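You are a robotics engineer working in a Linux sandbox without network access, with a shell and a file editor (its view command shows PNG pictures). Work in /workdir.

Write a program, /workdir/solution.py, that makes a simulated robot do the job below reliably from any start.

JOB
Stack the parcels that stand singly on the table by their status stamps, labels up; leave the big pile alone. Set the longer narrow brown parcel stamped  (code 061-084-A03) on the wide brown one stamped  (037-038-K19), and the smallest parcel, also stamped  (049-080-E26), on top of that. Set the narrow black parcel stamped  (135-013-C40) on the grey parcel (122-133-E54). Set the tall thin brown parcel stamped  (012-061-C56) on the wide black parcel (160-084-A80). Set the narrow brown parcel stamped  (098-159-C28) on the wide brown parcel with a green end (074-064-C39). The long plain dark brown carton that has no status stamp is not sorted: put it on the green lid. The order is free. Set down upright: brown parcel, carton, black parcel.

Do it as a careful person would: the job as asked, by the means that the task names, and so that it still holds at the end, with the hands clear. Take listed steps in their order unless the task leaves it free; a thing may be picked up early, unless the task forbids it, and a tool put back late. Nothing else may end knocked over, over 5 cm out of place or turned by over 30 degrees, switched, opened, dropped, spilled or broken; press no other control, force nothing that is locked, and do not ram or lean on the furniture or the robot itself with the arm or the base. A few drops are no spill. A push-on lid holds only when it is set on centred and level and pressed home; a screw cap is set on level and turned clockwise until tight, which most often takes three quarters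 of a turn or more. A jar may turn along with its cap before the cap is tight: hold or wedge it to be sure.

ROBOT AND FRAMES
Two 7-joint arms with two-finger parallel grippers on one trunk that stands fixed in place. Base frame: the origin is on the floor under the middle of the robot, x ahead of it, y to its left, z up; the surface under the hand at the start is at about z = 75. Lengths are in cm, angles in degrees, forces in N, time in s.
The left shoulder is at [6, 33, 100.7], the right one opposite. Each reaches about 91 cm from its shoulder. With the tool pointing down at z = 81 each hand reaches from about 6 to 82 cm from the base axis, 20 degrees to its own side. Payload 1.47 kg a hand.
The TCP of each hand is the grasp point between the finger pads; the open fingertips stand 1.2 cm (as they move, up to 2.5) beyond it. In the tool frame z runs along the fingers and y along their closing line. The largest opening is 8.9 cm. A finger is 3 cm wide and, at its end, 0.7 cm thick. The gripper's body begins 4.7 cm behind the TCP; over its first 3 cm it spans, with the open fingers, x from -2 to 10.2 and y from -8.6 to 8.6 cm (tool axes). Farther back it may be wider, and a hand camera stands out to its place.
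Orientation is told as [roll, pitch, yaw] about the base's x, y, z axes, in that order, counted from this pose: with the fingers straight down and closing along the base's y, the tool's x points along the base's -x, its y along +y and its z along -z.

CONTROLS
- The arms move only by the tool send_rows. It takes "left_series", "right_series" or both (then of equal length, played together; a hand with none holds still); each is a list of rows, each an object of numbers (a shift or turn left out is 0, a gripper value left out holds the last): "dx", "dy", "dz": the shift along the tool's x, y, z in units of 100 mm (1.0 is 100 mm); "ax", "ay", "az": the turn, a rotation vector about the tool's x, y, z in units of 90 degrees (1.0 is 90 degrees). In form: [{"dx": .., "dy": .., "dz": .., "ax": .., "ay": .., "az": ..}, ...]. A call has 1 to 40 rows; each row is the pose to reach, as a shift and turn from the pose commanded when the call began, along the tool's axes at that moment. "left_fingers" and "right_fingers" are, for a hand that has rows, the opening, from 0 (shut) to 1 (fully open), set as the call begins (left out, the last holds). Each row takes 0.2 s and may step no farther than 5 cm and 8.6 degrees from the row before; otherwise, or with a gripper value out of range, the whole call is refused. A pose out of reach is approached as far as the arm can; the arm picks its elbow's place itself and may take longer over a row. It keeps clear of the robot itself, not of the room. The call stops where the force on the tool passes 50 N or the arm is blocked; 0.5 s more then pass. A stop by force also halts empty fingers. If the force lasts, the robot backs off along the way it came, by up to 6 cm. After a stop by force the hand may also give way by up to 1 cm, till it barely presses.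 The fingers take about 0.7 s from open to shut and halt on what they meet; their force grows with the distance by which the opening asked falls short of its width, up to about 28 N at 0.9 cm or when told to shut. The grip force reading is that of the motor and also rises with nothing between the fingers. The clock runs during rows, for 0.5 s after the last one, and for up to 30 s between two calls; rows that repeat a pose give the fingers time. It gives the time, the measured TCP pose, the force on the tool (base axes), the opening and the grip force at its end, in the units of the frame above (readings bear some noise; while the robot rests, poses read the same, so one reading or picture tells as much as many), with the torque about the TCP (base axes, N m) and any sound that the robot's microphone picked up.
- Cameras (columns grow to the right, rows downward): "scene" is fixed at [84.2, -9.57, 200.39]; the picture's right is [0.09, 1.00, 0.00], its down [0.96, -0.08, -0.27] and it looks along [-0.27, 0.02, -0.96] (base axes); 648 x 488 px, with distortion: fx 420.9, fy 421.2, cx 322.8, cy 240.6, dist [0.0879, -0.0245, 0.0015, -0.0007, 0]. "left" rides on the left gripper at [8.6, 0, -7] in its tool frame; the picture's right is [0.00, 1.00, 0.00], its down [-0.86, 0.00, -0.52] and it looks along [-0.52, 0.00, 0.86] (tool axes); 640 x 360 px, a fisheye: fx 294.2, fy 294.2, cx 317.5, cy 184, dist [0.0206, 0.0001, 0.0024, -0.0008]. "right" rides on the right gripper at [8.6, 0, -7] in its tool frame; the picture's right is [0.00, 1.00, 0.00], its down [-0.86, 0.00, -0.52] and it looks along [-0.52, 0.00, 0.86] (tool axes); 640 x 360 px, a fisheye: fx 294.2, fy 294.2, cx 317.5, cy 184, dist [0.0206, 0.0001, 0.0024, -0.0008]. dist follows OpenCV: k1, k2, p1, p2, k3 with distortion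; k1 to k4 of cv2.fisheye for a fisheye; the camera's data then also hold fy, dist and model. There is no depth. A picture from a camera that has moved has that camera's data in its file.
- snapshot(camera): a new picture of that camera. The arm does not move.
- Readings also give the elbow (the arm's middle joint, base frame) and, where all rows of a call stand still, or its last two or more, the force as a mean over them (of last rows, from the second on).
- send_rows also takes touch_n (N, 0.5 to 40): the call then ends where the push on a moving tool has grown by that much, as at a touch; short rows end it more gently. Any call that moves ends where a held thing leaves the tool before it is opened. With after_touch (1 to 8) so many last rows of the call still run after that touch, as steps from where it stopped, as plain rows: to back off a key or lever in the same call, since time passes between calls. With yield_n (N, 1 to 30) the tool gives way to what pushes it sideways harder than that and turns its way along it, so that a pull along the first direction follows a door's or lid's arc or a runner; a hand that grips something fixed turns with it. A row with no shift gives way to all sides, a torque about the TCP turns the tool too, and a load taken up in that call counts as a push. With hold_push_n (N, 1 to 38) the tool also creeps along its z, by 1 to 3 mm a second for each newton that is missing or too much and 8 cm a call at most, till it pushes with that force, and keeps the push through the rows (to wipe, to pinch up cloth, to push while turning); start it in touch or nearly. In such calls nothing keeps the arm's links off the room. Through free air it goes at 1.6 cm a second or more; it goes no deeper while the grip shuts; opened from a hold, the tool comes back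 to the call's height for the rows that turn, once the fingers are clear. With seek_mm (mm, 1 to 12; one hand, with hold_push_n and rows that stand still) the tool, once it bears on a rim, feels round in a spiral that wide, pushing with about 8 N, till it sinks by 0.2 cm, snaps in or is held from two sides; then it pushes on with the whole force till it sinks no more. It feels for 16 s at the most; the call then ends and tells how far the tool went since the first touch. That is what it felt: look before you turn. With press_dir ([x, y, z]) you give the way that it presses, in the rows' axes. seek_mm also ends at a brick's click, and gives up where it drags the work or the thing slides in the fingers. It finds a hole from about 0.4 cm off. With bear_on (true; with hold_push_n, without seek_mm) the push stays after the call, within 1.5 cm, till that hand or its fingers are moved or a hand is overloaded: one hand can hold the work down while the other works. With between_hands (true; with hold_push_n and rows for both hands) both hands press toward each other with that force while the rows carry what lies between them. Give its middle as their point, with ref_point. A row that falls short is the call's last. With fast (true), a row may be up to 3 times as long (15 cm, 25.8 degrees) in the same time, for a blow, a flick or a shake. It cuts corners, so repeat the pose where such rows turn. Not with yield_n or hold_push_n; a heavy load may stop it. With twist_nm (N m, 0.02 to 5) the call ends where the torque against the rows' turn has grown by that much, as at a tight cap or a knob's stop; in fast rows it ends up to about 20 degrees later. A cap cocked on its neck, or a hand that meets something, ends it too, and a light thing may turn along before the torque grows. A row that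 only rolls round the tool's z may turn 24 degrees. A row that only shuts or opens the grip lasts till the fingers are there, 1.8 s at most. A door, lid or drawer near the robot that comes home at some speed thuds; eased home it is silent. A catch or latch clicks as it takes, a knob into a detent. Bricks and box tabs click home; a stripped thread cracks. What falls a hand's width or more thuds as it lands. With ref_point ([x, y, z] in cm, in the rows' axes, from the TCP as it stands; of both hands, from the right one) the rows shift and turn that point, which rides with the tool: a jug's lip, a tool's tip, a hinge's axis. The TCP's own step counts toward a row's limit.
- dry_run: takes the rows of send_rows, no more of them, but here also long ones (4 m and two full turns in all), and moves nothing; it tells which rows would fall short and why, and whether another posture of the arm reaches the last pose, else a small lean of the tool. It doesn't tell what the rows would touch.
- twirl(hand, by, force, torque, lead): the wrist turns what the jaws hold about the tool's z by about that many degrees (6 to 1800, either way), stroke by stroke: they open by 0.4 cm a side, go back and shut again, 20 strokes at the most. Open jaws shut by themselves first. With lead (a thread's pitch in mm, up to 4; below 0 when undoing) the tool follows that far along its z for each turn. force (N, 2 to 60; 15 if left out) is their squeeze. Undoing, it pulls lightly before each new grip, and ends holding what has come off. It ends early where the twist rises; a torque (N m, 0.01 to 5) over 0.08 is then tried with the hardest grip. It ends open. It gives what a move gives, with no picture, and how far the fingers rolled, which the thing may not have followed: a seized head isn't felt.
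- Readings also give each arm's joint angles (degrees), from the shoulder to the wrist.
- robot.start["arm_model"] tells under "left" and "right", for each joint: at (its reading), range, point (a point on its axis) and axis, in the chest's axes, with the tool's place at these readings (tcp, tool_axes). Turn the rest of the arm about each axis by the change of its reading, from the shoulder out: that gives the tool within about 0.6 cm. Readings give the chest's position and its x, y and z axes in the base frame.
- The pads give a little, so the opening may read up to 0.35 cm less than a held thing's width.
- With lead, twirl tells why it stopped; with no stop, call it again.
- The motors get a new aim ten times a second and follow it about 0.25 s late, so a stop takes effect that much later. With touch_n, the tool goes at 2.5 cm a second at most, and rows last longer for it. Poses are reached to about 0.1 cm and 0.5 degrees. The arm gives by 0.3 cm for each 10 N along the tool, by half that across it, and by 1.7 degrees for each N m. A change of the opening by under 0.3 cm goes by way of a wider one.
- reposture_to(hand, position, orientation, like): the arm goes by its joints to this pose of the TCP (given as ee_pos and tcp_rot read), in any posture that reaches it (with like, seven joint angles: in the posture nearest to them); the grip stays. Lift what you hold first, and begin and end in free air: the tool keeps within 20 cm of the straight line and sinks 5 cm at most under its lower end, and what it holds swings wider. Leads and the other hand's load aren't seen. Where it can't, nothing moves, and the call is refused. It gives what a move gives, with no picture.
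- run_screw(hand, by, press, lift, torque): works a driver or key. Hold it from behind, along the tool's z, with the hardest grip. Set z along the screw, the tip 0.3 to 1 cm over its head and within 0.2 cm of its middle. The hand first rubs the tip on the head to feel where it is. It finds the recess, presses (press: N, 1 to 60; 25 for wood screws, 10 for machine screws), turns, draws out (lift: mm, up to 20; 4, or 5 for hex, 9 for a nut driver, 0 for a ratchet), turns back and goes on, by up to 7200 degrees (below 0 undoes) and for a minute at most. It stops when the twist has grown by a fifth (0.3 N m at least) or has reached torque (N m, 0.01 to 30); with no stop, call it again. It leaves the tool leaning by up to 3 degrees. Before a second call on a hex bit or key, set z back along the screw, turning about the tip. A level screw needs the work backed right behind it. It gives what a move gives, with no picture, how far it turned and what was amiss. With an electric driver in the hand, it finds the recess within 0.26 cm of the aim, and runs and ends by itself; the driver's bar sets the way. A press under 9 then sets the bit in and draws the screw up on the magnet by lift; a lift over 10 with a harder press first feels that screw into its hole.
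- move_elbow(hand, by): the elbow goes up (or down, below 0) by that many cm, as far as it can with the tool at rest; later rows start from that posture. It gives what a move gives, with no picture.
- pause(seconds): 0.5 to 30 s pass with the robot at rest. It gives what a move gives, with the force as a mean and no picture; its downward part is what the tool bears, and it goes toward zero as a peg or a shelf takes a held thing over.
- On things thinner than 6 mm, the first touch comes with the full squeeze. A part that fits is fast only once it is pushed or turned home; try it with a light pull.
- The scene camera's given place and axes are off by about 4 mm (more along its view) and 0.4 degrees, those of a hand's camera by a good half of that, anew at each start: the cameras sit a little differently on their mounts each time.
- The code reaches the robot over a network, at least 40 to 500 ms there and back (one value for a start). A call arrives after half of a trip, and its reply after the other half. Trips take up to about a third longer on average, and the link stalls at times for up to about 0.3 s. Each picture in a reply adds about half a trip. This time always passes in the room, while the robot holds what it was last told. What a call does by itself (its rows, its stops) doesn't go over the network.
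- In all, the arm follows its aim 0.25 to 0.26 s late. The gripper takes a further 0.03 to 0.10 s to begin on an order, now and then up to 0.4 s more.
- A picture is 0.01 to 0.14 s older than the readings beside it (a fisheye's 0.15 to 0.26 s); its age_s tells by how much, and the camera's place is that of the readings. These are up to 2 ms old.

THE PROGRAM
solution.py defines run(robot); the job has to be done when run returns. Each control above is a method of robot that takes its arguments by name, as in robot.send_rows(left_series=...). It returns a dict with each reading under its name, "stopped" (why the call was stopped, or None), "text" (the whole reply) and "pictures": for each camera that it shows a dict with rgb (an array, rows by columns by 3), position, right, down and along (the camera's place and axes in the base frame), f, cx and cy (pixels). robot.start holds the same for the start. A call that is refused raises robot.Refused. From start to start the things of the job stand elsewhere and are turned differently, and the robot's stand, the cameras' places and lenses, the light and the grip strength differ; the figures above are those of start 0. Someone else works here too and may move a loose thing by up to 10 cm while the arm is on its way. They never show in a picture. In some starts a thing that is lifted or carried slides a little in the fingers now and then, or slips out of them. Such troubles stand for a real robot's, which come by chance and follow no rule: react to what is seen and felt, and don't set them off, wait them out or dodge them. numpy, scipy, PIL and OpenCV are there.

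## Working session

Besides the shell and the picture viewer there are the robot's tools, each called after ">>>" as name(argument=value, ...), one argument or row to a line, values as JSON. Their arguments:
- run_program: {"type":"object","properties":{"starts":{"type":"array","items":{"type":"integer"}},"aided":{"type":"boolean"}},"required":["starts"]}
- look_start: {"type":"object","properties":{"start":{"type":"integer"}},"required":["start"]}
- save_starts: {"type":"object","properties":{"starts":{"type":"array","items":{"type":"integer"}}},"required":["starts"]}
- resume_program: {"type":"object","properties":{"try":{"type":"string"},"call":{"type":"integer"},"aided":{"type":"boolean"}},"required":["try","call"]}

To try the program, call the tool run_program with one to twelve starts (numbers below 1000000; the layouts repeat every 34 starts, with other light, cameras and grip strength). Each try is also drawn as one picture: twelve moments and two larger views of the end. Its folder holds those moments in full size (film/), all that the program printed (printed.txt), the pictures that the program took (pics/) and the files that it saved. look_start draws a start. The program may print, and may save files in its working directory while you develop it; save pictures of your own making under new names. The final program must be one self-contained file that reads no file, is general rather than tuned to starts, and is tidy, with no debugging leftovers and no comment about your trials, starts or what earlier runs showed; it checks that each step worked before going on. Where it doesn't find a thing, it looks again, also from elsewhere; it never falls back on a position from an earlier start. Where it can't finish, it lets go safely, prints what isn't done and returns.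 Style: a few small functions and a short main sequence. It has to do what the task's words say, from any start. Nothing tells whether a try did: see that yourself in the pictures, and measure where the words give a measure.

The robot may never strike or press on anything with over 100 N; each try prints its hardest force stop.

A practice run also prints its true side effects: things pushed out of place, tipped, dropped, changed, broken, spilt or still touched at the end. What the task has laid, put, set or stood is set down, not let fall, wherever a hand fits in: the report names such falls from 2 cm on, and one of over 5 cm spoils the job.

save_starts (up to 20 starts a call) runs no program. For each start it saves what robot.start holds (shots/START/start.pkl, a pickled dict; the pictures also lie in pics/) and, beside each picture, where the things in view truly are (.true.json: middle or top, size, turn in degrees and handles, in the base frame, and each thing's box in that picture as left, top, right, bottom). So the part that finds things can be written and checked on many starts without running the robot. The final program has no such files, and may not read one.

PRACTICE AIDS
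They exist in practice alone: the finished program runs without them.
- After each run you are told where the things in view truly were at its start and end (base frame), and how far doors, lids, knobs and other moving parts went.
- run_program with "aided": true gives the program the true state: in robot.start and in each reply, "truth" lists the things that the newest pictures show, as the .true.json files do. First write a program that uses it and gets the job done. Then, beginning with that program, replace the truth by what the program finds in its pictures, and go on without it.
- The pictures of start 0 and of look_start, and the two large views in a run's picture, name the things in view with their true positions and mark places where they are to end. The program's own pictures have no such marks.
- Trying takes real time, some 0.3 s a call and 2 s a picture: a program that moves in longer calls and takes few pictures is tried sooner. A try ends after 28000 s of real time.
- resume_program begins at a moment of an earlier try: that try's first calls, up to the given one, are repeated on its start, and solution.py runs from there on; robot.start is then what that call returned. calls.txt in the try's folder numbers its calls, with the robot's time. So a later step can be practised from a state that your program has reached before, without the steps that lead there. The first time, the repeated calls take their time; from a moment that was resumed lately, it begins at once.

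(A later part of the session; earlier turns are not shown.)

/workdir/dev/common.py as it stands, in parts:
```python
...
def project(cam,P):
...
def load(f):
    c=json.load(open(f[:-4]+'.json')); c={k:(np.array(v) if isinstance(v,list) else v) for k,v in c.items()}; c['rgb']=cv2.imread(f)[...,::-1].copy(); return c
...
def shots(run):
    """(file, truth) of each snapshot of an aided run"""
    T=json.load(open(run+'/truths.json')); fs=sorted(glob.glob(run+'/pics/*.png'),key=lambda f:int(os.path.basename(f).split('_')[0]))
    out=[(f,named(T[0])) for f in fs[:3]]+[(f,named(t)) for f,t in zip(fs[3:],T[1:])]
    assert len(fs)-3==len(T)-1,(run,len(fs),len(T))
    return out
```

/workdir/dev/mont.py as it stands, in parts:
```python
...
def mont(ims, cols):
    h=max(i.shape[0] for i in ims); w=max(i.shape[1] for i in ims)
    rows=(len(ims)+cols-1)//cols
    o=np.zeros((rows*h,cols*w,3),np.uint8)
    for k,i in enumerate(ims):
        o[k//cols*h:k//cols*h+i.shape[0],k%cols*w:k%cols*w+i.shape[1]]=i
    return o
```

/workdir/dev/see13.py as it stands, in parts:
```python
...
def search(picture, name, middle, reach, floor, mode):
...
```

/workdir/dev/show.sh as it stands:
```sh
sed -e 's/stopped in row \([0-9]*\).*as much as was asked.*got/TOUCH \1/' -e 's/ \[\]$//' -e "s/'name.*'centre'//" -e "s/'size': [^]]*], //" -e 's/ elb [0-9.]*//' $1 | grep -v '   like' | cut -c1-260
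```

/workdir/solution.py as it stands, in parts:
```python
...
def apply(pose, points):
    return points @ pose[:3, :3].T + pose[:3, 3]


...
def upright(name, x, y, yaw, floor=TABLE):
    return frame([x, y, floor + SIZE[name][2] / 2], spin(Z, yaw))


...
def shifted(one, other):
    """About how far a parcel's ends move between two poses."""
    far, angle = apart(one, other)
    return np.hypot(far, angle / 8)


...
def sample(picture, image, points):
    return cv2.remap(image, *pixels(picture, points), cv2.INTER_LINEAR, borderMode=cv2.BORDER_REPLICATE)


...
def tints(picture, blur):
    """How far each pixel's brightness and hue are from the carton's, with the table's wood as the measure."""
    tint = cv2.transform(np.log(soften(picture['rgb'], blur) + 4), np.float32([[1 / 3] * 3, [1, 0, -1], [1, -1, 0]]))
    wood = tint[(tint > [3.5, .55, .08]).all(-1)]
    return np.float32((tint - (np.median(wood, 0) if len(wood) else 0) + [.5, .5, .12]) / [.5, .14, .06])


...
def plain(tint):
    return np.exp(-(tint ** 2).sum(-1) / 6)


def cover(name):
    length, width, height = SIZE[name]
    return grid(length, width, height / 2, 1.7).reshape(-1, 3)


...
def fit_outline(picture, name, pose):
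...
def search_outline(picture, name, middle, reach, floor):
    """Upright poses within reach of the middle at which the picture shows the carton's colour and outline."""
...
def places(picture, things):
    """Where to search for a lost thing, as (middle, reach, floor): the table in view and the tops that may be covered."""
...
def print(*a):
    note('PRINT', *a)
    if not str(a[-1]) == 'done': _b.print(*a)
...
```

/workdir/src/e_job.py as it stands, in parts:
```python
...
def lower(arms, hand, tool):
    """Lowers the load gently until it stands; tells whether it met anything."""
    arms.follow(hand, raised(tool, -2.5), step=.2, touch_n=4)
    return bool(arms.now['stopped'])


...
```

View /workdir/runs/012_start103/film.png

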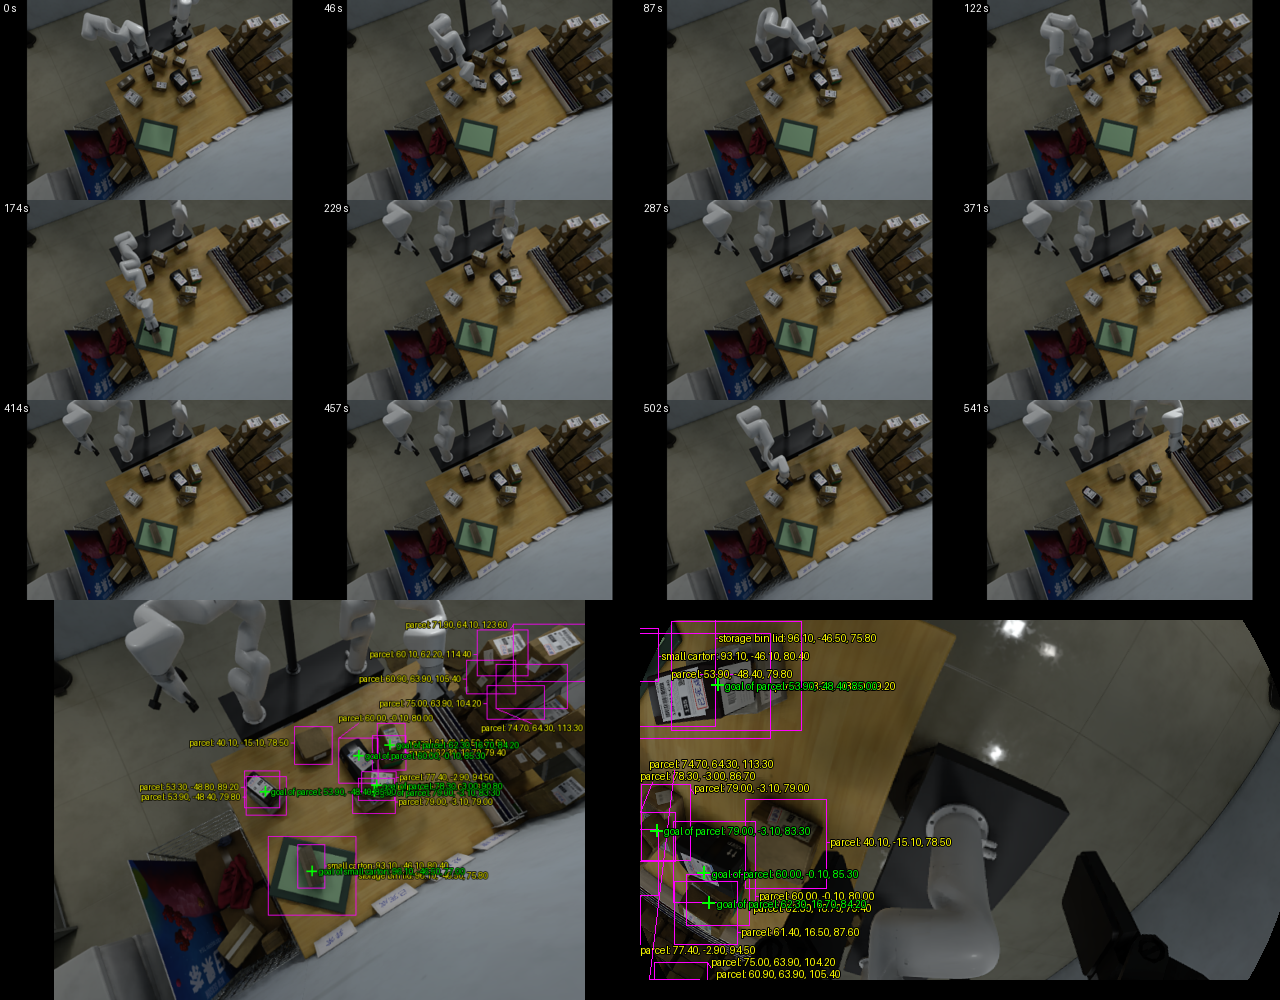

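```bash
cd /workdir && bash dev/show.sh runs/012_start103/log.txt | cut -c1-230 | sed -n '28,125p'
```

```text
follow t81 r [40.36, 11.09, 86.59] err 0.01 0.4 F [0.9, 0.0, -0.1] gap 8.88 q [51, 13, 2, 126, -26, 20, 44] 
  look right 0.1s E26:85/0.2
follow t85 r [40.42, 11.12, 80.24] err 0.07 0.2 F [-0.4, -0.4, 0.1] gap 8.88 q [55, 22, -4, 126, -35, 11, 53] 
fingers t87 r [40.4, 11.08, 80.34] err 0.00 0.0 F [-0.1, -0.2, 2.7] gap 6.8 q [55, 22, -4, 126, -35, 11, 52] 
  look scene 1.2s A03:94/0.7 A80:92/0.7 C28:79/0.7 C39:90/0.7 C40:92/0.5 C56:85/0.6 E54:92/0.4 carton:70/0.2 lid:96/0.3
follow t92 r [40.39, 11.02, 95.38] err 0.13 0.3 F [-0.3, 0.9, -2.2] gap 6.8 q [48, 4, 6, 122, -17, 32, 35] 
follow t94 r [56.82, 3.97, 96.58] err 0.11 0.6 F [0.3, -0.2, -1.2] gap 6.8 q [33, 16, 1, 105, 11, 37, -25] 
  look scene 0.0s A03:92/0.7
follow t98 r [76.17, -4.29, 102.18] err 0.12 0.3 F [-0.2, 0.2, -1.3] gap 6.8 q [18, 49, 1, 44, 13, 67, -37] 
follow t107 r [76.44, -4.09, 95.82] err 2.63 0.1 F [-0.7, 0.2, 0.4] gap 6.8 q [18, 48, 1, 55, 14, 57, -39] TOUCH 12
fingers t109 r [76.46, -4.09, 95.84] err 0.00 0.0 F [0.0, 0.1, 0.2] gap 8.81 q [18, 49, 2, 54, 14, 58, -39] 
follow t111 r [71.81, -5.64, 112.01] err 0.11 0.1 F [-0.1, -1.0, 0.2] gap 8.81 q [18, 39, 2, 44, 12, 77, -34] 
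swing t114 r [17.39, -57.43, 115.71] err 0.05 0.3 F [0.0, -0.3, 0.0] gap 8.81 q [-66, -36, 1, 118, 1, 99, -1] 
  look scene 0.9s A80:91/0.7 C28:91/0.7 C39:90/0.7 C40:92/0.5 C56:92/0.6 E26:94/0.7 E54:92/0.4 carton:71/0.2 lid:96/0.3
PLAN carton lid right cost 8.1 lean 46 [-1.5  0.   2.4] from [ 35.1 -47.6  78.8] to [ 92.8 -46.   80.4]
swing t120 r [35.48, -49.06, 111.94] err 0.09 0.2 F [1.0, -0.2, -0.1] gap 8.81 q [-56, 2, 9, 95, 25, 122, -143] 
follow t122 r [35.31, -49.21, 92.25] err 0.16 0.2 F [-0.3, 0.0, -0.4] gap 8.81 q [-53, 9, 8, 119, 22, 94, -154] 
  look right 0.1s carton:81/0.1
follow t124 r [35.68, -49.03, 86.11] err 0.15 0.3 F [0.0, 0.2, 0.3] gap 8.81 q [-56, 14, 12, 122, 21, 84, -156] 
  look right 0.4s carton:79/0.1
follow t127 r [35.53, -48.95, 84.4] err 3.20 0.5 F [0.4, 0.3, 2.2] gap 8.91 q [-56, 16, 12, 123, 21, 81, -156] TOUCH 6
PRINT carton: the fingers met something
follow t130 r [35.43, -49.14, 111.92] err 0.23 0.5 F [-0.1, -0.3, -0.1] gap 8.83 q [-56, 2, 9, 95, 25, 122, -144] 
swing t134 r [17.34, -57.45, 115.72] err 0.08 0.3 F [-0.2, 0.0, -0.6] gap 8.83 q [-67, -37, 1, 118, 1, 99, -1] 
  look scene 3.8s A80:91/0.7 C28:90/0.7 C39:90/0.7 C40:92/0.5 C56:92/0.6 E26:94/0.7 E54:92/0.4 carton:68/0.4 lid:96/0.3
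PLAN carton lid right cost 8.5 lean 46 [-1.5  0.   2.4] from [ 28.3 -55.   78.8] to [ 92.8 -46.   80.4]
swing t143 r [28.54, -56.49, 112.01] err 0.02 0.2 F [-0.1, 0.2, 1.5] gap 8.83 q [-88, 6, 31, 90, 16, 127, -152] 
follow t146 r [28.53, -56.55, 92.07] err 0.15 0.2 F [-0.2, -1.0, -0.5] gap 8.83 q [-84, 13, 28, 115, 11, 97, -159] 
  look right 0.4s carton:80/0.1
follow t148 r [28.93, -56.4, 86.14] err 0.09 0.5 F [0.3, 0.9, -0.8] gap 8.83 q [-85, 19, 29, 119, 10, 87, -158] 
  look right 0.5s carton:72/0.2
follow t152 r [28.91, -56.52, 81.25] err 0.06 0.4 F [0.0, 0.3, -0.7] gap 8.83 q [-83, 25, 28, 120, 7, 80, -159] 
fingers t154 r [28.92, -56.58, 81.36] err 0.00 0.0 F [-0.4, -0.4, 0.6] gap 6.88 q [-83, 25, 28, 120, 7, 80, -159] 
  look scene 0.4s A80:91/0.7 C28:91/0.7 C39:90/0.7 C40:92/0.5 C56:92/0.6 E26:94/0.7 E54:92/0.4 lid:96/0.3
follow t157 r [28.95, -56.39, 90.35] err 0.11 0.2 F [-0.7, -0.7, -1.8] gap 6.88 q [-84, 14, 29, 117, 11, 93, -158] 
follow t162 r [73.35, -35.06, 92.31] err 0.14 0.3 F [0.7, -0.4, -2.7] gap 6.88 q [-35, 28, 38, 112, 36, 4, -61] 
  look scene 0.2s lid:94/0.3
follow t166 r [91.42, -45.79, 88.55] err 0.17 0.3 F [0.7, 0.5, -1.7] gap 6.88 q [-1, 68, -15, 48, 25, 20, -12] 
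follow t174 r [91.41, -45.82, 83.03] err 2.63 0.3 F [-1.3, -0.1, 0.2] gap 6.88 q [-2, 74, -14, 45, 24, 17, -12] TOUCH 11
fingers t176 r [91.41, -45.82, 83.03] err 0.00 0.0 F [-0.4, -0.3, 0.9] gap 8.9 q [-2, 74, -14, 45, 24, 17, -12] 
follow t180 r [87.7, -45.4, 111.98] err 0.15 0.3 F [0.7, -0.5, 0.3] gap 8.9 q [-1, 49, -18, 42, 18, 44, -7] 
swing t182 r [17.34, -57.4, 115.71] err 0.10 0.2 F [0.0, 0.1, 0.1] gap 8.9 q [-66, -37, 1, 118, 1, 99, -1] 
  look scene 0.4s A80:91/0.7 C28:91/0.7 C39:90/0.7 C40:92/0.5 C56:92/0.6 E26:94/0.7 E54:92/0.4 carton:88/0.3
PLAN C28 C39 right cost 1.1 lean 24 [0. 0. 1.] from [27.3 22.5 78.8] to [61.7 16.5 87.6]
swing t186 r [27.29, 22.45, 111.99] err 0.03 0.2 F [0.5, -0.1, -0.6] gap 8.9 q [62, 6, 4, 92, 12, 61, -33] 
follow t189 r [27.24, 22.48, 90.67] err 0.05 0.4 F [0.2, 0.7, 0.2] gap 8.9 q [64, 15, 3, 116, 21, 29, -44] 
  look right 0.1s C28:87/0.2
follow t191 r [27.87, 22.82, 86.15] err 0.06 0.4 F [-0.1, 0.0, 0.8] gap 8.9 q [63, 21, 4, 116, 23, 23, -46] 
  look right 0.1s C28:86/0.2
follow t195 r [27.75, 22.84, 79.7] err 0.12 0.5 F [0.1, -0.1, -0.6] gap 8.9 q [60, 28, 9, 117, 27, 14, -52] 
fingers t197 r [27.81, 22.87, 79.82] err 0.00 0.0 F [-0.6, 0.7, 2.1] gap 7.28 q [60, 28, 9, 117, 27, 14, -51] 
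  look scene 0.3s A80:91/0.7 C39:90/0.7 C40:91/0.5 C56:89/0.6 E26:94/0.7 E54:92/0.4 carton:88/0.4
follow t200 r [27.84, 22.86, 86.03] err 0.09 0.5 F [0.7, 0.3, -1.3] gap 7.22 q [62, 21, 6, 116, 22, 23, -46] 
follow t205 r [40.52, 20.33, 91.79] err 1.49 7.4 F [0.2, 0.7, 0.7] gap 0.0 q [100, 36, -47, 93, 5, 49, 63] stopped in row 24 (right hand): the held thing left the tool; the commanded pose is now the measured one ['heard: thud']
PRINT C28: it slipped
fingers t207 r [40.49, 20.3, 91.77] err 0.00 0.0 F [-1.6, 0.0, -0.1] gap 8.85 q [100, 36, -46, 93, 5, 49, 63] 
follow t210 r [40.38, 20.34, 111.99] err 0.12 0.0 F [0.3, -0.7, -0.5] gap 8.85 q [94, 32, -46, 63, 3, 80, 58] 
swing t214 r [17.38, -57.48, 115.74] err 0.05 0.2 F [0.4, 0.1, 0.3] gap 8.85 q [-66, -36, 1, 117, 1, 99, -1] 
  look scene 2.8s A80:91/0.7 C28:91/0.8 C39:90/0.7 C40:92/0.5 C56:92/0.6 E26:94/0.7 E54:92/0.4 carton:88/0.2
PLAN C28 C39 left cost 0.2 lean 0 [0.  0.  0.4] from [37.2 20.4 78.8] to [61.7 16.5 87.6]
swing t220 l [37.24, 20.41, 112.03] err 0.04 0.3 F [0.2, 0.1, -1.0] gap 8.9 q [21, -26, 0, 117, 0, 90, 39] 
follow t223 l [37.23, 20.5, 89.99] err 0.13 0.4 F [-0.9, 0.8, -0.5] gap 8.9 q [20, -21, 2, 150, 1, 52, 39] 
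  look left 0.1s C28:87/0.2
follow t225 l [38.08, 20.87, 86.13] err 0.10 0.4 F [0.3, -1.3, 0.6] gap 8.9 q [20, -15, 1, 151, 1, 44, 37] 
  look left 0.3s C28:77/0.4
follow t229 l [38.2, 21.02, 79.18] err 0.09 0.3 F [0.2, -0.7, 0.3] gap 8.9 q [19, -3, 1, 155, 0, 29, 38] 
fingers t231 l [38.22, 21.02, 79.22] err 0.00 0.0 F [-0.5, 0.3, 3.2] gap 7.2 q [19, -3, 1, 155, 0, 28, 38] 
  look scene 0.3s A80:91/0.7 C39:88/0.7 C40:91/0.5 C56:92/0.6 E26:94/0.7 E54:92/0.4 carton:88/0.3
follow t234 l [38.06, 20.98, 86.96] err 0.13 0.3 F [0.0, 0.1, -2.3] gap 7.2 q [19, -16, 2, 151, 0, 45, 38] 
follow t236 l [41.65, 20.44, 93.02] err 0.09 0.2 F [-0.1, 0.9, -1.7] gap 7.2 q [19, -15, 0, 139, 0, 56, 32] 
  look scene 0.1s C39:88/0.7
follow t239 l [61.74, 16.33, 95.07] err 0.16 0.1 F [-0.1, 0.0, -1.9] gap 7.2 q [17, 22, 0, 91, 0, 67, 6] 
follow t248 l [61.71, 16.4, 88.12] err 2.62 0.1 F [-0.2, 0.2, 0.3] gap 7.2 q [19, 26, -3, 97, 1, 57, 5] TOUCH 14
fingers t250 l [61.71, 16.4, 88.12] err 0.00 0.0 F [1.2, -0.1, 0.1] gap 8.89 q [19, 26, -3, 97, 1, 57, 5] 
follow t253 l [61.76, 16.44, 111.92] err 0.10 0.0 F [-0.6, -0.3, -0.4] gap 8.89 q [18, 26, -2, 58, 1, 97, 5] 
swing t256 l [17.35, 57.45, 115.7] err 0.06 0.1 F [0.1, 0.0, -0.6] gap 8.89 q [-66, -36, 1, 118, 0, 99, -1] 
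  look scene 0.4s A80:91/0.7 C28:93/0.9 C40:92/0.5 C56:92/0.6 E26:94/0.7 E54:92/0.4 carton:88/0.3
PLAN C56 A80 right cost 0.0 lean 0 [0.  0.  3.8] from [29.5 -5.7 82.2] to [59.3 -0.3 92.2]
swing t260 r [29.42, -5.66, 111.97] err 0.07 0.2 F [-0.5, -0.1, -0.6] gap 8.85 q [47, -22, 2, 113, 1, 88, 16] 
follow t262 r [29.48, -5.72, 97.07] err 0.04 0.1 F [-0.6, -0.1, -0.2] gap 8.85 q [46, -21, 3, 137, 1, 64, 15] 
  look right 0.1s C56:86/0.2
follow t264 r [29.99, -5.56, 93.12] err 0.05 0.2 F [-0.1, -0.4, 0.2] gap 8.85 q [46, -18, 3, 141, 1, 57, 15] 
  look right 0.1s C56:81/0.2
follow t268 r [30.02, -5.54, 86.09] err 0.10 0.3 F [-0.8, 0.2, -0.4] gap 8.85 q [45, -11, 4, 147, 1, 43, 16] 
fingers t270 r [30.02, -5.53, 86.13] err 0.00 0.0 F [1.2, 0.3, 0.4] gap 7.01 q [45, -11, 4, 148, 1, 43, 15] 
  look scene 0.3s A80:91/0.7 C28:94/0.9 C40:90/0.5 E26:94/0.7 E54:92/0.4 carton:88/0.4
follow t274 r [29.86, -5.43, 98.09] err 0.12 0.4 F [-0.2, 0.4, -2.4] gap 7.01 q [47, -21, 2, 135, 0, 66, 16] 
follow t277 r [41.72, -11.59, 103.18] err 0.14 0.3 F [0.4, 0.4, -1.1] gap 0.0 q [36, -12, -5, 119, -1, 73, 28] stopped in row 9 (right hand): the held thing left the tool; the commanded pose is now the measured one ['heard: thud']
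PRINT C56: it slipped
fingers t279 r [41.72, -11.59, 103.18] err 0.00 0.0 F [-0.2, -0.3, -1.2] gap 8.9 q [36, -12, -5, 119, -1, 73, 28] 
follow t281 r [41.67, -11.58, 111.99] err 0.05 0.0 F [0.1, -0.5, 0.5] gap 8.9 q [36, -11, -4, 104, -1, 87, 27] 
swing t284 r [17.34, -57.48, 115.66] err 0.08 0.3 F [-0.5, 0.4, 0.2] gap 8.9 q [-66, -36, 1, 118, 0, 99, -1] 
  look scene 3.1s A80:91/0.7 C28:93/0.9 C40:83(MOVED 4.4)/0.4 C56:-- E26:94/0.7 E54:92/0.4 carton:88/0.3
  look scene 2.6s C56:--
swing t293 r [34.99, -24.93, 112.0] err 0.07 0.3 F [-0.8, 0.7, -1.1] gap 8.9 q [22, -58, 1, 145, -12, 65, 25] 
  look right 1.3s C56:--
swing t296 r [65.01, -25.0, 112.04] err 0.04 0.3 F [0.0, -0.3, 0.2] gap 8.9 q [11, 1, -2, 102, -6, 48, 12] 
  look right 1.6s C56:--
```

```bash
cd /workdir && bash dev/show.sh runs/012_start85/log.txt | cut -c1-230 | grep -n -A14 'PLAN carton'; echo; bash dev/show.sh runs/012_start79/log.txt | cut -c1-230 | grep -A22 'PLAN carton'
```

```text
41:PLAN carton lid right cost 5.4 lean 33 [0.  0.  1.5] from [ 28.3 -39.6  78.8] to [ 87.3 -33.3  80.4]
42-swing t117 r [28.28, -39.6, 112.02] err 0.03 0.3 F [0.7, 0.5, 0.0] gap 8.87 q [-1, -25, -23, 115, 9, 116, -144] 
43-follow t119 r [27.98, -39.79, 91.4] err 0.37 0.6 F [-0.6, -0.3, 1.0] gap 8.87 q [-1, -20, -28, 144, 6, 83, -154] 
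44-  look right 0.3s carton:74/0.4
45-follow t121 r [28.22, -39.94, 85.86] err 0.28 0.2 F [0.1, 0.9, -0.2] gap 8.87 q [0, -13, -29, 149, 8, 72, -158] 
46-  look right 0.5s carton:--
47-PRINT carton: it is not where it was
48-follow t125 r [28.08, -39.73, 112.15] err 0.29 0.2 F [-0.3, 0.2, -0.3] gap 8.87 q [1, -26, -25, 115, 9, 116, -143] 
49-swing t128 r [17.37, -57.42, 115.7] err 0.06 0.2 F [0.6, 0.5, -0.3] gap 8.87 q [-66, -37, 0, 118, 0, 99, 0] 
50-  look scene 3.4s A80:96/0.3 C28:92/0.3 C39:92/0.4 C40:93/0.6 C56:95/0.4 E26:95/0.2 E54:93/0.4 carton:-- lid:96/0.3
51-  look scene 2.8s carton:--
52-swing t137 r [34.98, -24.98, 111.99] err 0.03 0.1 F [0.1, 0.6, 0.4] gap 8.87 q [22, -58, 1, 146, -12, 65, 25] 
53-  look right 0.9s carton:--
54-swing t140 r [65.03, -25.02, 111.99] err 0.04 0.1 F [0.3, 0.0, 0.0] gap 8.87 q [10, 1, -1, 102, -6, 47, 12] 
55-  look right 1.4s carton:--

PLAN carton lid right cost 7.6 lean 33 [1.5 0.  1.5] from [ 43.1 -51.5  78.8] to [ 91.  -35.7  80.4]
swing t343 r [41.66, -51.52, 112.06] err 0.06 0.4 F [1.1, 0.0, -0.7] gap 8.85 q [-38, -36, 2, 135, 24, 56, -44] 
follow t346 r [41.71, -51.47, 91.23] err 0.11 0.1 F [0.7, 0.2, 1.0] gap 8.85 q [-25, -23, -4, 159, 45, 19, -67] 
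  look right 0.1s carton:81/0.1
follow t348 r [41.25, -51.49, 86.07] err 0.09 0.3 F [-0.6, 0.0, 0.2] gap 8.85 q [-12, -14, -14, 158, 67, 12, -90] 
  look right 0.3s carton:77/0.1
follow t352 r [41.11, -51.35, 80.42] err 0.16 0.3 F [-0.2, 0.2, 0.3] gap 8.85 q [-8, 0, -18, 153, 101, 14, -123] 
fingers t354 r [41.2, -51.34, 80.49] err 0.00 0.0 F [1.1, 0.2, 2.3] gap 6.87 q [-8, -1, -18, 153, 100, 14, -122] 
  look scene 0.5s A80:96/0.2 C28:94/0.2 C39:89/0.2 C40:93/0.1 C56:94/0.2 E26:95/0.2 E54:92/0.3 lid:97/0.3
follow t358 r [41.11, -51.49, 95.71] err 0.13 0.1 F [-0.1, -0.6, -2.7] gap 6.86 q [-29, -30, -3, 157, 34, 29, -59] 
follow t360 r [54.97, -46.96, 95.57] err 16.02 0.3 F [-0.8, -1.0, -0.3] gap 0.0 q [-24, -7, 7, 139, 32, 19, -44] stopped in row 9 (right hand): the held thing left the tool; the commanded pose is now the measured one ['heard: thud
PRINT carton: it slipped
fingers t362 r [54.87, -47.18, 95.59] err 0.00 0.0 F [0.4, -0.8, 0.2] gap 8.85 q [-24, -7, 7, 139, 32, 19, -44] 
follow t366 r [55.0, -47.1, 112.03] err 0.16 0.1 F [0.2, -0.1, 0.4] gap 8.85 q [-27, -17, 7, 121, 18, 46, -30] 
swing t368 r [17.36, -57.44, 115.66] err 0.07 0.3 F [-0.8, 0.4, -0.3] gap 8.85 q [-67, -37, 1, 118, 1, 99, -1] 
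  look scene 2.4s A80:96/0.2 C28:94/0.2 C39:89/0.2 C40:93/0.1 C56:95/0.2 E26:95/0.2 E54:92/0.3 carton:-- lid:97/0.3
  look scene 2.0s carton:--
swing t376 r [35.03, -24.9, 111.99] err 0.10 0.2 F [0.3, 0.1, -0.2] gap 8.85 q [22, -58, 1, 146, -12, 65, 25] 
  look right 0.7s carton:--
swing t379 r [64.96, -25.01, 111.98] err 0.05 0.2 F [-0.2, -0.7, 0.5] gap 8.85 q [10, 1, -1, 103, -6, 47, 12] 
  look right 0.9s carton:--
swing t384 r [17.47, -57.46, 115.69] err 0.06 0.2 F [0.4, 0.5, -0.6] gap 8.85 q [-66, -36, 1, 118, 0, 99, -1] 
swing t386 l [34.99, 25.0, 111.94] err 0.06 0.1 F [0.5, -0.4, -0.7] gap 8.83 q [22, -58, 1, 146, -12, 65, 25] 
```

```bash
cd /workdir && ls runs/012_start85/pics | grep png | head -60 | tr '\n' ' '; echo; ls runs/012_start79/pics | grep png | tr '\n' ' '; cat dev/common.py; cat dev/mont.py; grep -n snapshot runs/012_start85/calls.txt | sed -n 14,30p
```

```text
000_left.png 000_right.png 000_scene.png 004_scene.png 005_scene.png 009_right.png 011_right.png 015_scene.png 020_scene.png 030_scene.png 034_right.png 036_right.png 040_scene.png 045_scene.png 054_scene.png 058_right.png 060_right.png 064_scene.png 065_scene.png 067_right.png 070_right.png 073_left.png 076_left.png 079_left.png 082_left.png 085_scene.png 089_scene.png 097_scene.png 098_scene.png 100_right.png 102_right.png 106_left.png 108_left.png 113_right.png 115_right.png 118_scene.png 122_scene.png 130_scene.png 131_scene.png 133_right.png 135_right.png 139_left.png 141_left.png 145_right.png 147_right.png 151_scene.png 155_scene.png 161_scene.png 162_scene.png 164_right.png 166_right.png 169_left.png 172_left.png 
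000_left.png 000_right.png 000_scene.png 004_scene.png 005_scene.png 006_scene.png 008_right.png 013_right.png 015_right.png 019_scene.png 024_scene.png 034_scene.png 038_left.png 040_left.png 044_scene.png 049_scene.png 058_scene.png 062_right.png 064_right.png 068_scene.png 076_scene.png 080_right.png 082_right.png 085_scene.png 089_scene.png 097_scene.png 100_right.png 102_right.png 106_scene.png 110_scene.png 121_scene.png 124_right.png 126_right.png 130_scene.png 135_scene.png 138_right.png 140_right.png 144_scene.png 148_scene.png 156_scene.png 159_right.png 161_right.png 164_scene.png 171_scene.png 172_scene.png 174_right.png 176_right.png 179_left.png 181_left.png 185_left.png 187_left.png 190_scene.png 194_scene.png 201_scene.png 202_scene.png 204_right.png 206_right.png 209_left.png 211_left.png 215_left.png 217_left.png 220_scene.png 224_scene.png 231_scene.png 232_scene.png 234_right.png 236_right.png 239_left.png 241_left.png 246_right.png 248_right.png 251_scene.png 255_scene.png 262_scene.png 263_scene.png 265_right.png 267_right.png 270_left.png 272_left.png import json,pickle,numpy as np
SZ={'A03':(15,7.2,7.5),'K19':(16.5,10.6,8),'E26':(13,6.8,8),'carton':(17,7,7.5),'lid':(27.2,35.2,1.7),'C40':(15,7.4,9),'E54':(15,11,9.7),'C56':(15,7,14.5),'A80':(18.5,11,10),'C28':(14.5,7.2,7.5),'C39':(16,11,8.9)}
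def named(things):
    o={}
    for t in things:
        for n,s in SZ.items():
            if np.allclose(s,t['size'],atol=.06): o[n]=t
    return o
def truth(s):
    o={}
    for c in ('left','right','scene'):
        o.update(named(json.load(open(f'/workdir/shots/{s}/pics/000_{c}.true.json'))['things']))
    return o
def start(s): return pickle.load(open(f'/workdir/shots/{s}/start.pkl','rb'))
import cv2
def project(cam,P):
    P=np.asarray(P,float)-cam['position']
    x,y,z=P@cam['right'],P@cam['down'],P@cam['along']
    k=cam['dist']
    if cam['model']=='fisheye':
        r=np.hypot(x,y)+1e-9; t=np.arctan2(r,z); t2=t*t
        s=t*(1+t2*(k[0]+t2*(k[1]+t2*(k[2]+t2*k[3]))))/r
        u,v=x*s,y*s
    else:
        a,b=x/z,y/z; r2=a*a+b*b; s=1+r2*(k[0]+r2*(k[1]+r2*k[4]))
        u=a*s+2*k[2]*a*b+k[3]*(r2+2*a*a); v=b*s+k[2]*(r2+2*b*b)+2*k[3]*a*b
    return np.stack([cam['f']*u+cam['cx'],cam['fy']*v+cam['cy']],-1)
def top(cam,t,ppc=12,half=(11,8)):
    a=np.radians(t['yaw']); ex=np.array([np.cos(a),np.sin(a),0]); ey=np.array([-np.sin(a),np.cos(a),0])
    u,v=np.meshgrid(np.arange(-half[0],half[0],1/ppc)+.5/ppc,np.arange(-half[1],half[1],1/ppc)+.5/ppc)
    c=np.array([*t['centre'][:2],t['foot_top_z'][1]])
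    uv=project(cam,c+u[...,None]*ex-v[...,None]*ey).astype(np.float32)
    return cv2.remap(cam['rgb'],uv[...,0],uv[...,1],cv2.INTER_CUBIC)
def load(f):
    c=json.load(open(f[:-4]+'.json')); c={k:(np.array(v) if isinstance(v,list) else v) for k,v in c.items()}; c['rgb']=cv2.imread(f)[...,::-1].copy(); return c
import glob,os
def shots(run):
    """(file, truth) of each snapshot of an aided run"""
    T=json.load(open(run+'/truths.json')); fs=sorted(glob.glob(run+'/pics/*.png'),key=lambda f:int(os.path.basename(f).split('_')[0]))
    out=[(f,named(T[0])) for f in fs[:3]]+[(f,named(t)) for f,t in zip(fs[3:],T[1:])]
    assert len(fs)-3==len(T)-1,(run,len(fs),len(T))
    return out
import cv2, numpy as np, sys
def mont(ims, cols):
    h=max(i.shape[0] for i in ims); w=max(i.shape[1] for i in ims)
    rows=(len(ims)+cols-1)//cols
    o=np.zeros((rows*h,cols*w,3),np.uint8)
    for k,i in enumerate(ims):
        o[k//cols*h:k//cols*h+i.shape[0],k%cols*w:k%cols*w+i.shape[1]]=i
    return o
47:47 120.9 s snapshot
50:50 128.3 s snapshot
51:51 131.9 s snapshot
53:53 137.3 s snapshot
55:55 140.4 s snapshot
58:58 147.1 s snapshot
60:60 150.1 s snapshot
63:63 157.0 s snapshot
65:65 158.5 s snapshot
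68:68 164.6 s snapshot
72:72 168.6 s snapshot
79:79 187.7 s snapshot
80:80 191.2 s snapshot
82:82 196.7 s snapshot
84:84 199.9 s snapshot
87:87 206.3 s snapshot
89:89 209.4 s snapshot
```

```bash
cd /workdir && python - <<'E'
import sys; sys.path.insert(0,'dev')
from common import *; from mont import mont
a='runs/012_start85/pics/'; b='runs/012_start79/pics/'
def crop(f,xy):
    c=load(f); u,v=project(c,[*xy,80]).astype(int); im=cv2.imread(f); im=cv2.copyMakeBorder(im,100,100,100,100,0)
    return cv2.resize(im[v+100-45:v+100+45,u+100-80:u+100+80],(640,360),interpolation=cv2.INTER_CUBIC)
ims=[crop(a+'064_scene.png',(32,-42)),crop(b+'171_scene.png',(48,-50)),cv2.imread(a+'060_right.png'),cv2.imread(b+'174_right.png'),cv2.imread(a+'067_right.png'),cv2.imread(b+'176_right.png')]
cv2.imwrite('dev/a.png',np.clip(mont(ims,2)*1.4,0,255).astype(np.uint8))
E
```

```text
(no output)
```

View /workdir/dev/a.png

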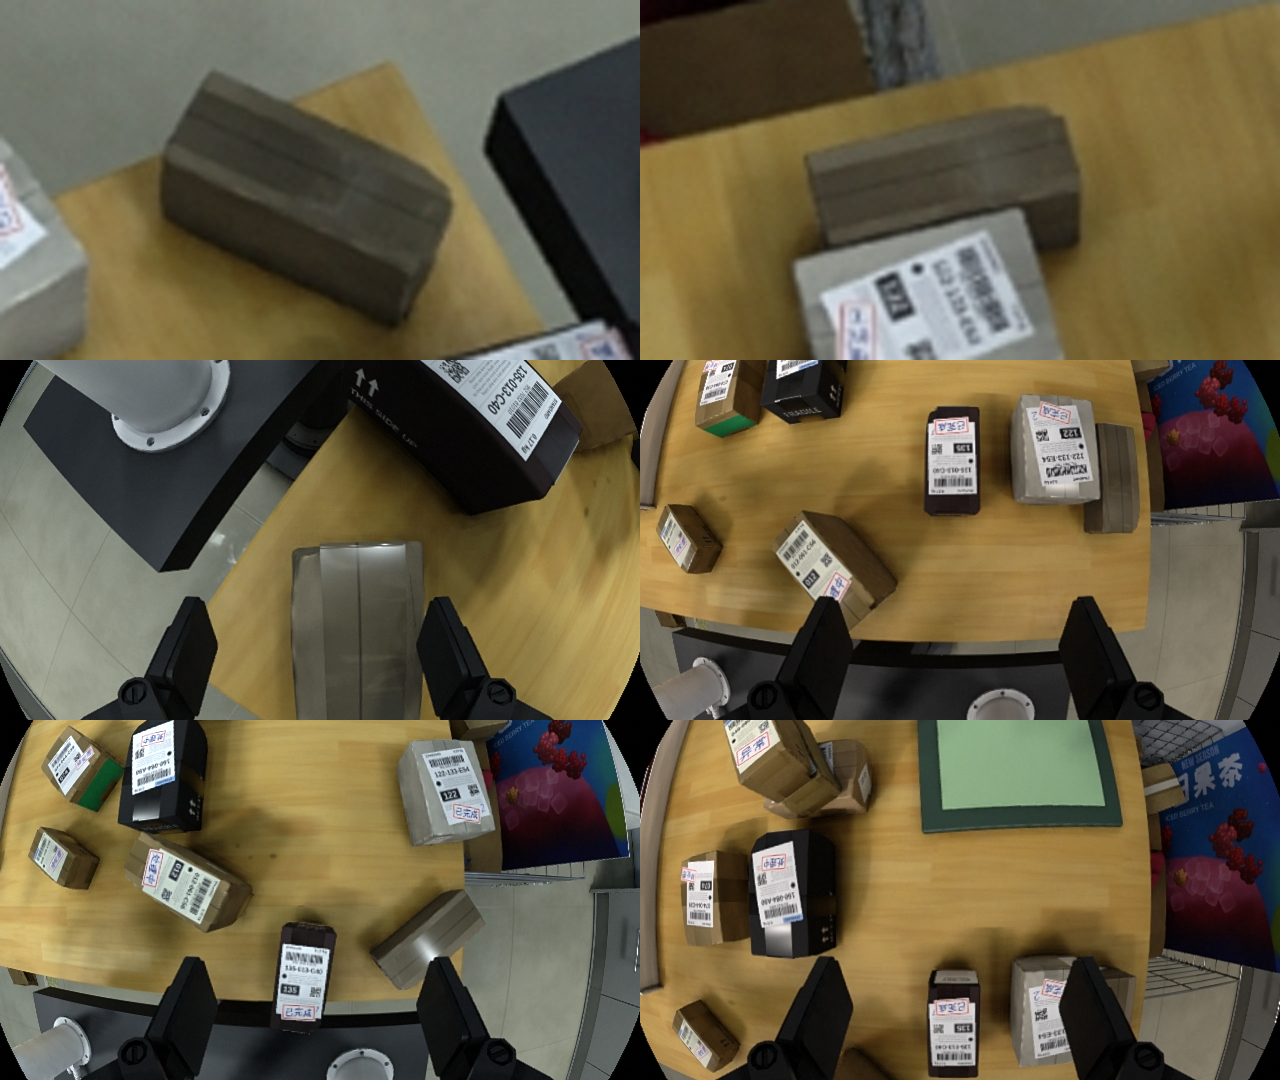

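```bash
cd /workdir && cat > dev/cart1.py <<'E'
import sys; sys.path.insert(0,'dev'); sys.path.insert(0,'.')
from common import *
import solution as S
for run,files in (('runs/012_start85',('060_right','064_scene','067_right','070_right','097_scene')),('runs/012_start79',('171_scene','174_right','176_right','201_scene','262_scene'))):
    for f,t in shots(run):
        if os.path.basename(f)[:-4] in files:
            p=load(f)
            if 'carton' not in t: print(f,'no truth'); continue
            q=S.upright('carton',*t['carton']['centre'][:2],t['carton']['yaw'])
            l,pose=S.fit_outline(p,'carton',q)
            tint=S.tints(p,1); top=S.sample(p,tint,S.apply(q,S.cover('carton'))[None])[0]
            print(f,'%.2f'%l,'err %.1f'%S.shifted(pose,q),'tint',np.round(np.median(top,0),2),'plain %.2f'%S.plain(top).mean())
            area=next(S.places(p,{}))
            for c in S.search_outline(p,'carton',*area):
                l,pose=S.fit_outline(p,'carton',c); print('    %.2f'%l,np.round(pose[:2,3],1),'%.1f'%min(S.shifted(pose@e,q) for e in S.ENDS))
E
python dev/cart1.py
```

```text
runs/012_start85/pics/060_right.png 0.00 err 0.3 tint [ 0.16 -0.29 -0.08] plain 0.91
    0.00 [ 32.8 -42.3] 0.3
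    0.44 [ 30.3 -39.1] 3.9
    0.44 [ 30.3 -39.1] 3.9
runs/012_start85/pics/064_scene.png 0.58 err 0.6 tint [-0.54  0.34 -0.09] plain 0.84
    0.58 [ 33.2 -41.9] 0.6
    0.44 [ 97.2 -58.5] 66.6
    0.42 [101.4 -56.8] 70.2
    0.35 [ 29.6 -37.5] 5.5
    0.58 [ 33.2 -41.9] 0.6
runs/012_start85/pics/067_right.png 0.55 err 0.4 tint [ 0.6  -0.12 -0.07] plain 0.85
    0.55 [ 32.3 -42.1] 0.4
    0.55 [ 32.3 -42.1] 0.4
    0.34 [ 35.9 -47.2] 6.1
    0.25 [ 28.  -35.7] 7.9
runs/012_start85/pics/070_right.png 0.00 err 9.3 tint [-1.27  2.42  1.93] plain 0.16
    0.21 [ 84.7 -52.7] 53.1
    0.23 [ 90.3 -54.2] 59.7
    0.20 [ 87.6 -54.1] 56.4
    0.24 [ 89.1 -58.2] 58.8
runs/012_start85/pics/097_scene.png 0.58 err 0.5 tint [-0.54  0.39  0.  ] plain 0.84
    0.58 [ 33.2 -41.9] 0.5
    0.44 [ 97.1 -58.5] 66.5
    0.35 [ 29.1 -37.3] 6.0
    0.43 [101.4 -56.9] 70.3
    0.58 [ 33.2 -41.9] 0.5
runs/012_start79/pics/171_scene.png 0.56 err 1.4 tint [0.12 0.17 0.41] plain 0.87
    0.56 [ 49.6 -49.8] 1.3
    0.56 [ 49.6 -49.8] 1.3
    0.40 [ 49.  -50.9] 2.9
    0.37 [ 93.9 -64.6] 48.7
    0.32 [ 49.2 -51.7] 3.0
runs/012_start79/pics/174_right.png 0.55 err 0.5 tint [0.16 0.22 0.38] plain 0.93
    0.55 [ 48.7 -49.5] 0.5
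    0.55 [ 48.6 -49.5] 0.5
    0.37 [ 35.7 -64.3] 19.2
    0.56 [ 48.6 -49.5] 0.5
runs/012_start79/pics/176_right.png 0.00 err 4.0 tint [-2.48 -1.74 -0.98] plain 0.30
    0.19 [ 92.8 -57.7] 45.2
    0.17 [ 90.2 -58.5] 43.1
    0.17 [ 87.1 -58.1] 39.7
    0.17 [ 87.1 -58.1] 39.7
runs/012_start79/pics/201_scene.png 0.55 err 1.4 tint [0.1  0.18 0.39] plain 0.86
    0.55 [ 49.6 -49.8] 1.3
    0.55 [ 49.6 -49.8] 1.3
    0.40 [ 48.9 -50.9] 2.8
    0.37 [ 93.8 -64.5] 48.6
    0.31 [ 49.2 -51.6] 3.0
runs/012_start79/pics/262_scene.png 0.53 err 1.4 tint [0.24 0.14 0.36] plain 0.60
    0.53 [ 49.7 -49.7] 1.4
    0.24 [70.4  4.4] 58.5
    0.53 [ 49.7 -49.6] 1.4
    0.30 [ 53.6 -36.9] 14.2
    0.32 [ 52.9 -38.3] 12.4
```

```bash
cd /workdir && for d in runs/00[6-9]* runs/01*; do [ -f $d/log.txt ] && python - "$d" <<'E'
import sys,re
L=open(sys.argv[1]+'/log.txt').read().split('\n'); plan=None; grip=None
for i,l in enumerate(L):
    if l.startswith('PLAN'): plan=l; grip=None
    if l.startswith('fingers') and grip is None: grip=l
    if 'left the tool' in l and grip:
        f=lambda s:[float(x) for x in re.search(r'\[([^\]]*)\]',s).group(1).split(',')]
        t=lambda s:int(re.search(r' t(\d+)',s).group(1))
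        a,b=f(grip),f(l)
        print(sys.argv[1][5:],plan.split()[1],re.search(r'lean \S+ \[[^\]]*\]',plan).group(0) if 'lean' in plan else '', 'h %.1f'%(b[2]-a[2]),'far %.0f'%((b[0]-a[0])**2+(b[1]-a[1])**2)**.5,'dt',t(l)-t(grip))
E
done
```

```text
008_start39 carton lean 33 [-1.5  0.   1.5] h 14.5 far 9 dt 4
008_start40 C40 lean -22 [0.  0.  1.7] h 14.9 far 4 dt 5
008_start41 A03 lean 33 [ 1.5 -0.   1.5] h 11.3 far 0 dt 2
008_start43 A03 lean -11 [1.5 0.  2.4] h 5.6 far 11 dt 5
008_start43 C40 lean -11 [0.  0.  1.1] h 11.0 far 0 dt 3
009_start46 E26 lean 24 [-1.5  0.   1.2] h 16.7 far 37 dt 10
009_start46 E26 lean 24 [0.  0.  1.2] h 12.2 far 12 dt 7
009_start46 C56 lean 0 [0.  0.  3.8] h 5.8 far 11 dt 6
009_start47 E26 lean 0 [0.  0.  0.6] h 19.6 far 0 dt 6
010_start50 carton lean 33 [0.  0.  1.5] h 7.1 far 40 dt 10
011_start78 A03 lean 33 [-1.5  0.   2.4] h 9.8 far 0 dt 3
012_start103 C28 lean 24 [0. 0. 1.] h 12.0 far 13 dt 8
012_start103 C56 lean 0 [0.  0.  3.8] h 17.1 far 13 dt 7
012_start72 C40 lean -22 [0.  0.  1.7] h 16.2 far 16 dt 8
012_start79 E26 lean 52 [3.  0.  1.8] h 15.6 far 23 dt 8
012_start79 carton lean 33 [1.5 0.  1.5] h 15.1 far 14 dt 6
012_start81 A03 lean 0 [0.  0.  0.4] h 6.8 far 0 dt 5
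012_start81 C28 lean -11 [0.  0.  0.4] h 6.8 far 0 dt 4
012_start81 C56 lean 0 [0.  0.  3.8] h 6.6 far 0 dt 4
012_start81 C40 lean 0 [0.  0.  1.1] h 16.3 far 16 dt 9
012_start82 E26 lean 33 [-1.5  0.   1.8] h 17.6 far 0 dt 6
012_start83 E26 lean 0 [0.  0.  0.6] h 14.7 far 0 dt 5
012_start83 C28 lean 0 [0.  0.  0.4] h 15.9 far 0 dt 5
012_start86 A03 lean 40 [1.5 0.  2.4] h 13.5 far 23 dt 12
012_start86 A03 lean 40 [4.  0.  1.5] h 13.0 far 0 dt 5
012_start86 carton lean 40 [1.5 0.  2. ] h 5.2 far 0 dt 5
```

```bash
cd /workdir && for d in runs/00[8-9]* runs/01*; do [ -f $d/log.txt ] && python - "$d" <<'E'
import sys,re
L=open(sys.argv[1]+'/log.txt').read().split('\n'); plan=None; grip=None
for i,l in enumerate(L):
    if l.startswith('PLAN'): plan=l; grip=None
    if l.startswith('fingers') and grip is None: grip=l
    if 'touch' in l.lower() and grip and l.startswith('follow'):
        e=float(re.search(r'err (\S+)',l).group(1))
        print('%.1f'%(e-2.5),sys.argv[1][5:],plan.split()[1],re.search(r'lean \S+ \[[^\]]*\]',plan).group(0) if 'lean' in plan else '')
E
done | sort -n | awk '{a[NR]=$0} END{print NR; for(i=NR-28;i<=NR;i++)print a[i]; print a[1]; print a[int(NR/2)]}'
```

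```text
0
```

```bash
cd /workdir && cat dev/show.sh; grep -m3 -i 'stopped' runs/012_start80/log.txt | cut -c1-400
```

```text
sed -e 's/stopped in row \([0-9]*\).*as much as was asked.*got/TOUCH \1/' -e 's/ \[\]$//' -e "s/'name.*'centre'//" -e "s/'size': [^]]*], //" -e 's/ elb [0-9.]*//' $1 | grep -v '   like' | cut -c1-260
follow t73 l [79.6, 14.31, 87.85] err 2.65 0.3 F [-0.5, -0.1, -0.5] gap 7.18 q [13, 49, 5, 67, -18, 43, 32] stopped in row 13 (left hand): the force on the tool changed by as much as was asked; the commanded pose now lies on the row's line, as far along as the tool got []
follow t120 l [77.65, 14.28, 95.9] err 2.70 0.2 F [1.0, -0.1, 0.9] gap 6.81 q [20, 40, -4, 70, -9, 49, 28] stopped in row 12 (left hand): the force on the tool changed by as much as was asked; the commanded pose now lies on the row's line, as far along as the tool got []
follow t165 r [84.41, -28.18, 82.01] err 2.52 0.2 F [0.2, 0.5, -1.0] gap 6.83 q [2, 62, -6, 56, 41, 45, -69] stopped in row 11 (right hand): the force on the tool changed by as much as was asked; the commanded pose now lies on the row's line, as far along as the tool got []
```

```bash
cd /workdir && cat > dev/sag.py <<'E'
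import sys,re,glob
out=[]
for d in sorted(glob.glob('runs/*/log.txt')):
    if d<'runs/008': continue
    plan=None; grip=None
    for l in open(d).read().split('\n'):
        if l.startswith('PLAN'): plan=l; grip=None
        if l.startswith('fingers') and grip is None: grip=l
        if 'as much as was asked' in l and grip and l.startswith('follow'):
            e=float(re.search(r'err (\S+)',l).group(1))
            out.append((round(e-2.5,1),d[5:-8],plan.split()[1],re.search(r'lean \S+ \[[^\]]*\]',plan).group(0) if 'lean' in plan else ''))
out.sort(); print(len(out))
for o in out[:2]+[out[len(out)//2]]+out[-25:]: print(*o)
E
python dev/sag.py
```

```text
288
-1.2 008_start45 A03 lean 52 [ 1.5 -0.   2.8]
-1.1 008_start35 C56 lean 0 [0.  0.  3.8]
0.1 010_start52 C28 lean 0 [0.  0.  0.4]
0.7 012_start79 C56 lean 12 [0.  0.  3.8]
0.7 012_start82 A03 lean 33 [0.  0.  1.5]
0.7 012_start82 C56 lean 0 [0.  0.  3.8]
0.7 012_start83 carton lean 33 [-1.5  0.   1.5]
0.8 009_start47 E26 lean 46 [-3.   0.   1.8]
0.8 011_start72 A03 lean -22 [1.5 0.  2.4]
0.8 011_start77 E26 lean 40 [-1.5  0.   2.3]
0.8 012_start85 E26 lean 33 [0.  0.  1.8]
0.9 008_start34 A03 lean 33 [0.  0.  1.5]
0.9 011_start78 carton lean 24 [-4.  0.  1.]
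1.0 010_start51 E26 lean 33 [0.  0.  1.8]
1.0 011_start75 A03 lean 33 [1.5 0.  1.5]
1.0 012_start79 E26 lean 52 [3.  0.  1.8]
1.1 010_start46 C40 lean -11 [0.  0.  1.1]
1.1 010_start50 C56 lean 0 [0.  0.  3.8]
1.1 012_start83 A03 lean 40 [1.5 0.  2. ]
1.3 012_start103 C40 lean -11 [0.  0.  3.2]
1.3 012_start82 E26 lean 33 [-1.5  0.   1.8]
2.2 012_start85 C40 lean -22 [0.  0.  1.7]
2.7 008_start43 C28 lean 0 [0.  0.  0.4]
3.1 010_start50 A03 lean 33 [-1.5  0.   1.5]
3.4 012_start83 E26 lean 12 [0.  0.  0.6]
4.5 011_start72 C40 lean -22 [1.5 0.  1.7]
4.6 012_start83 C40 lean 0 [0.  0.  1.1]
4.7 010_start51 C40 lean -22 [0.  0.  1.7]
```

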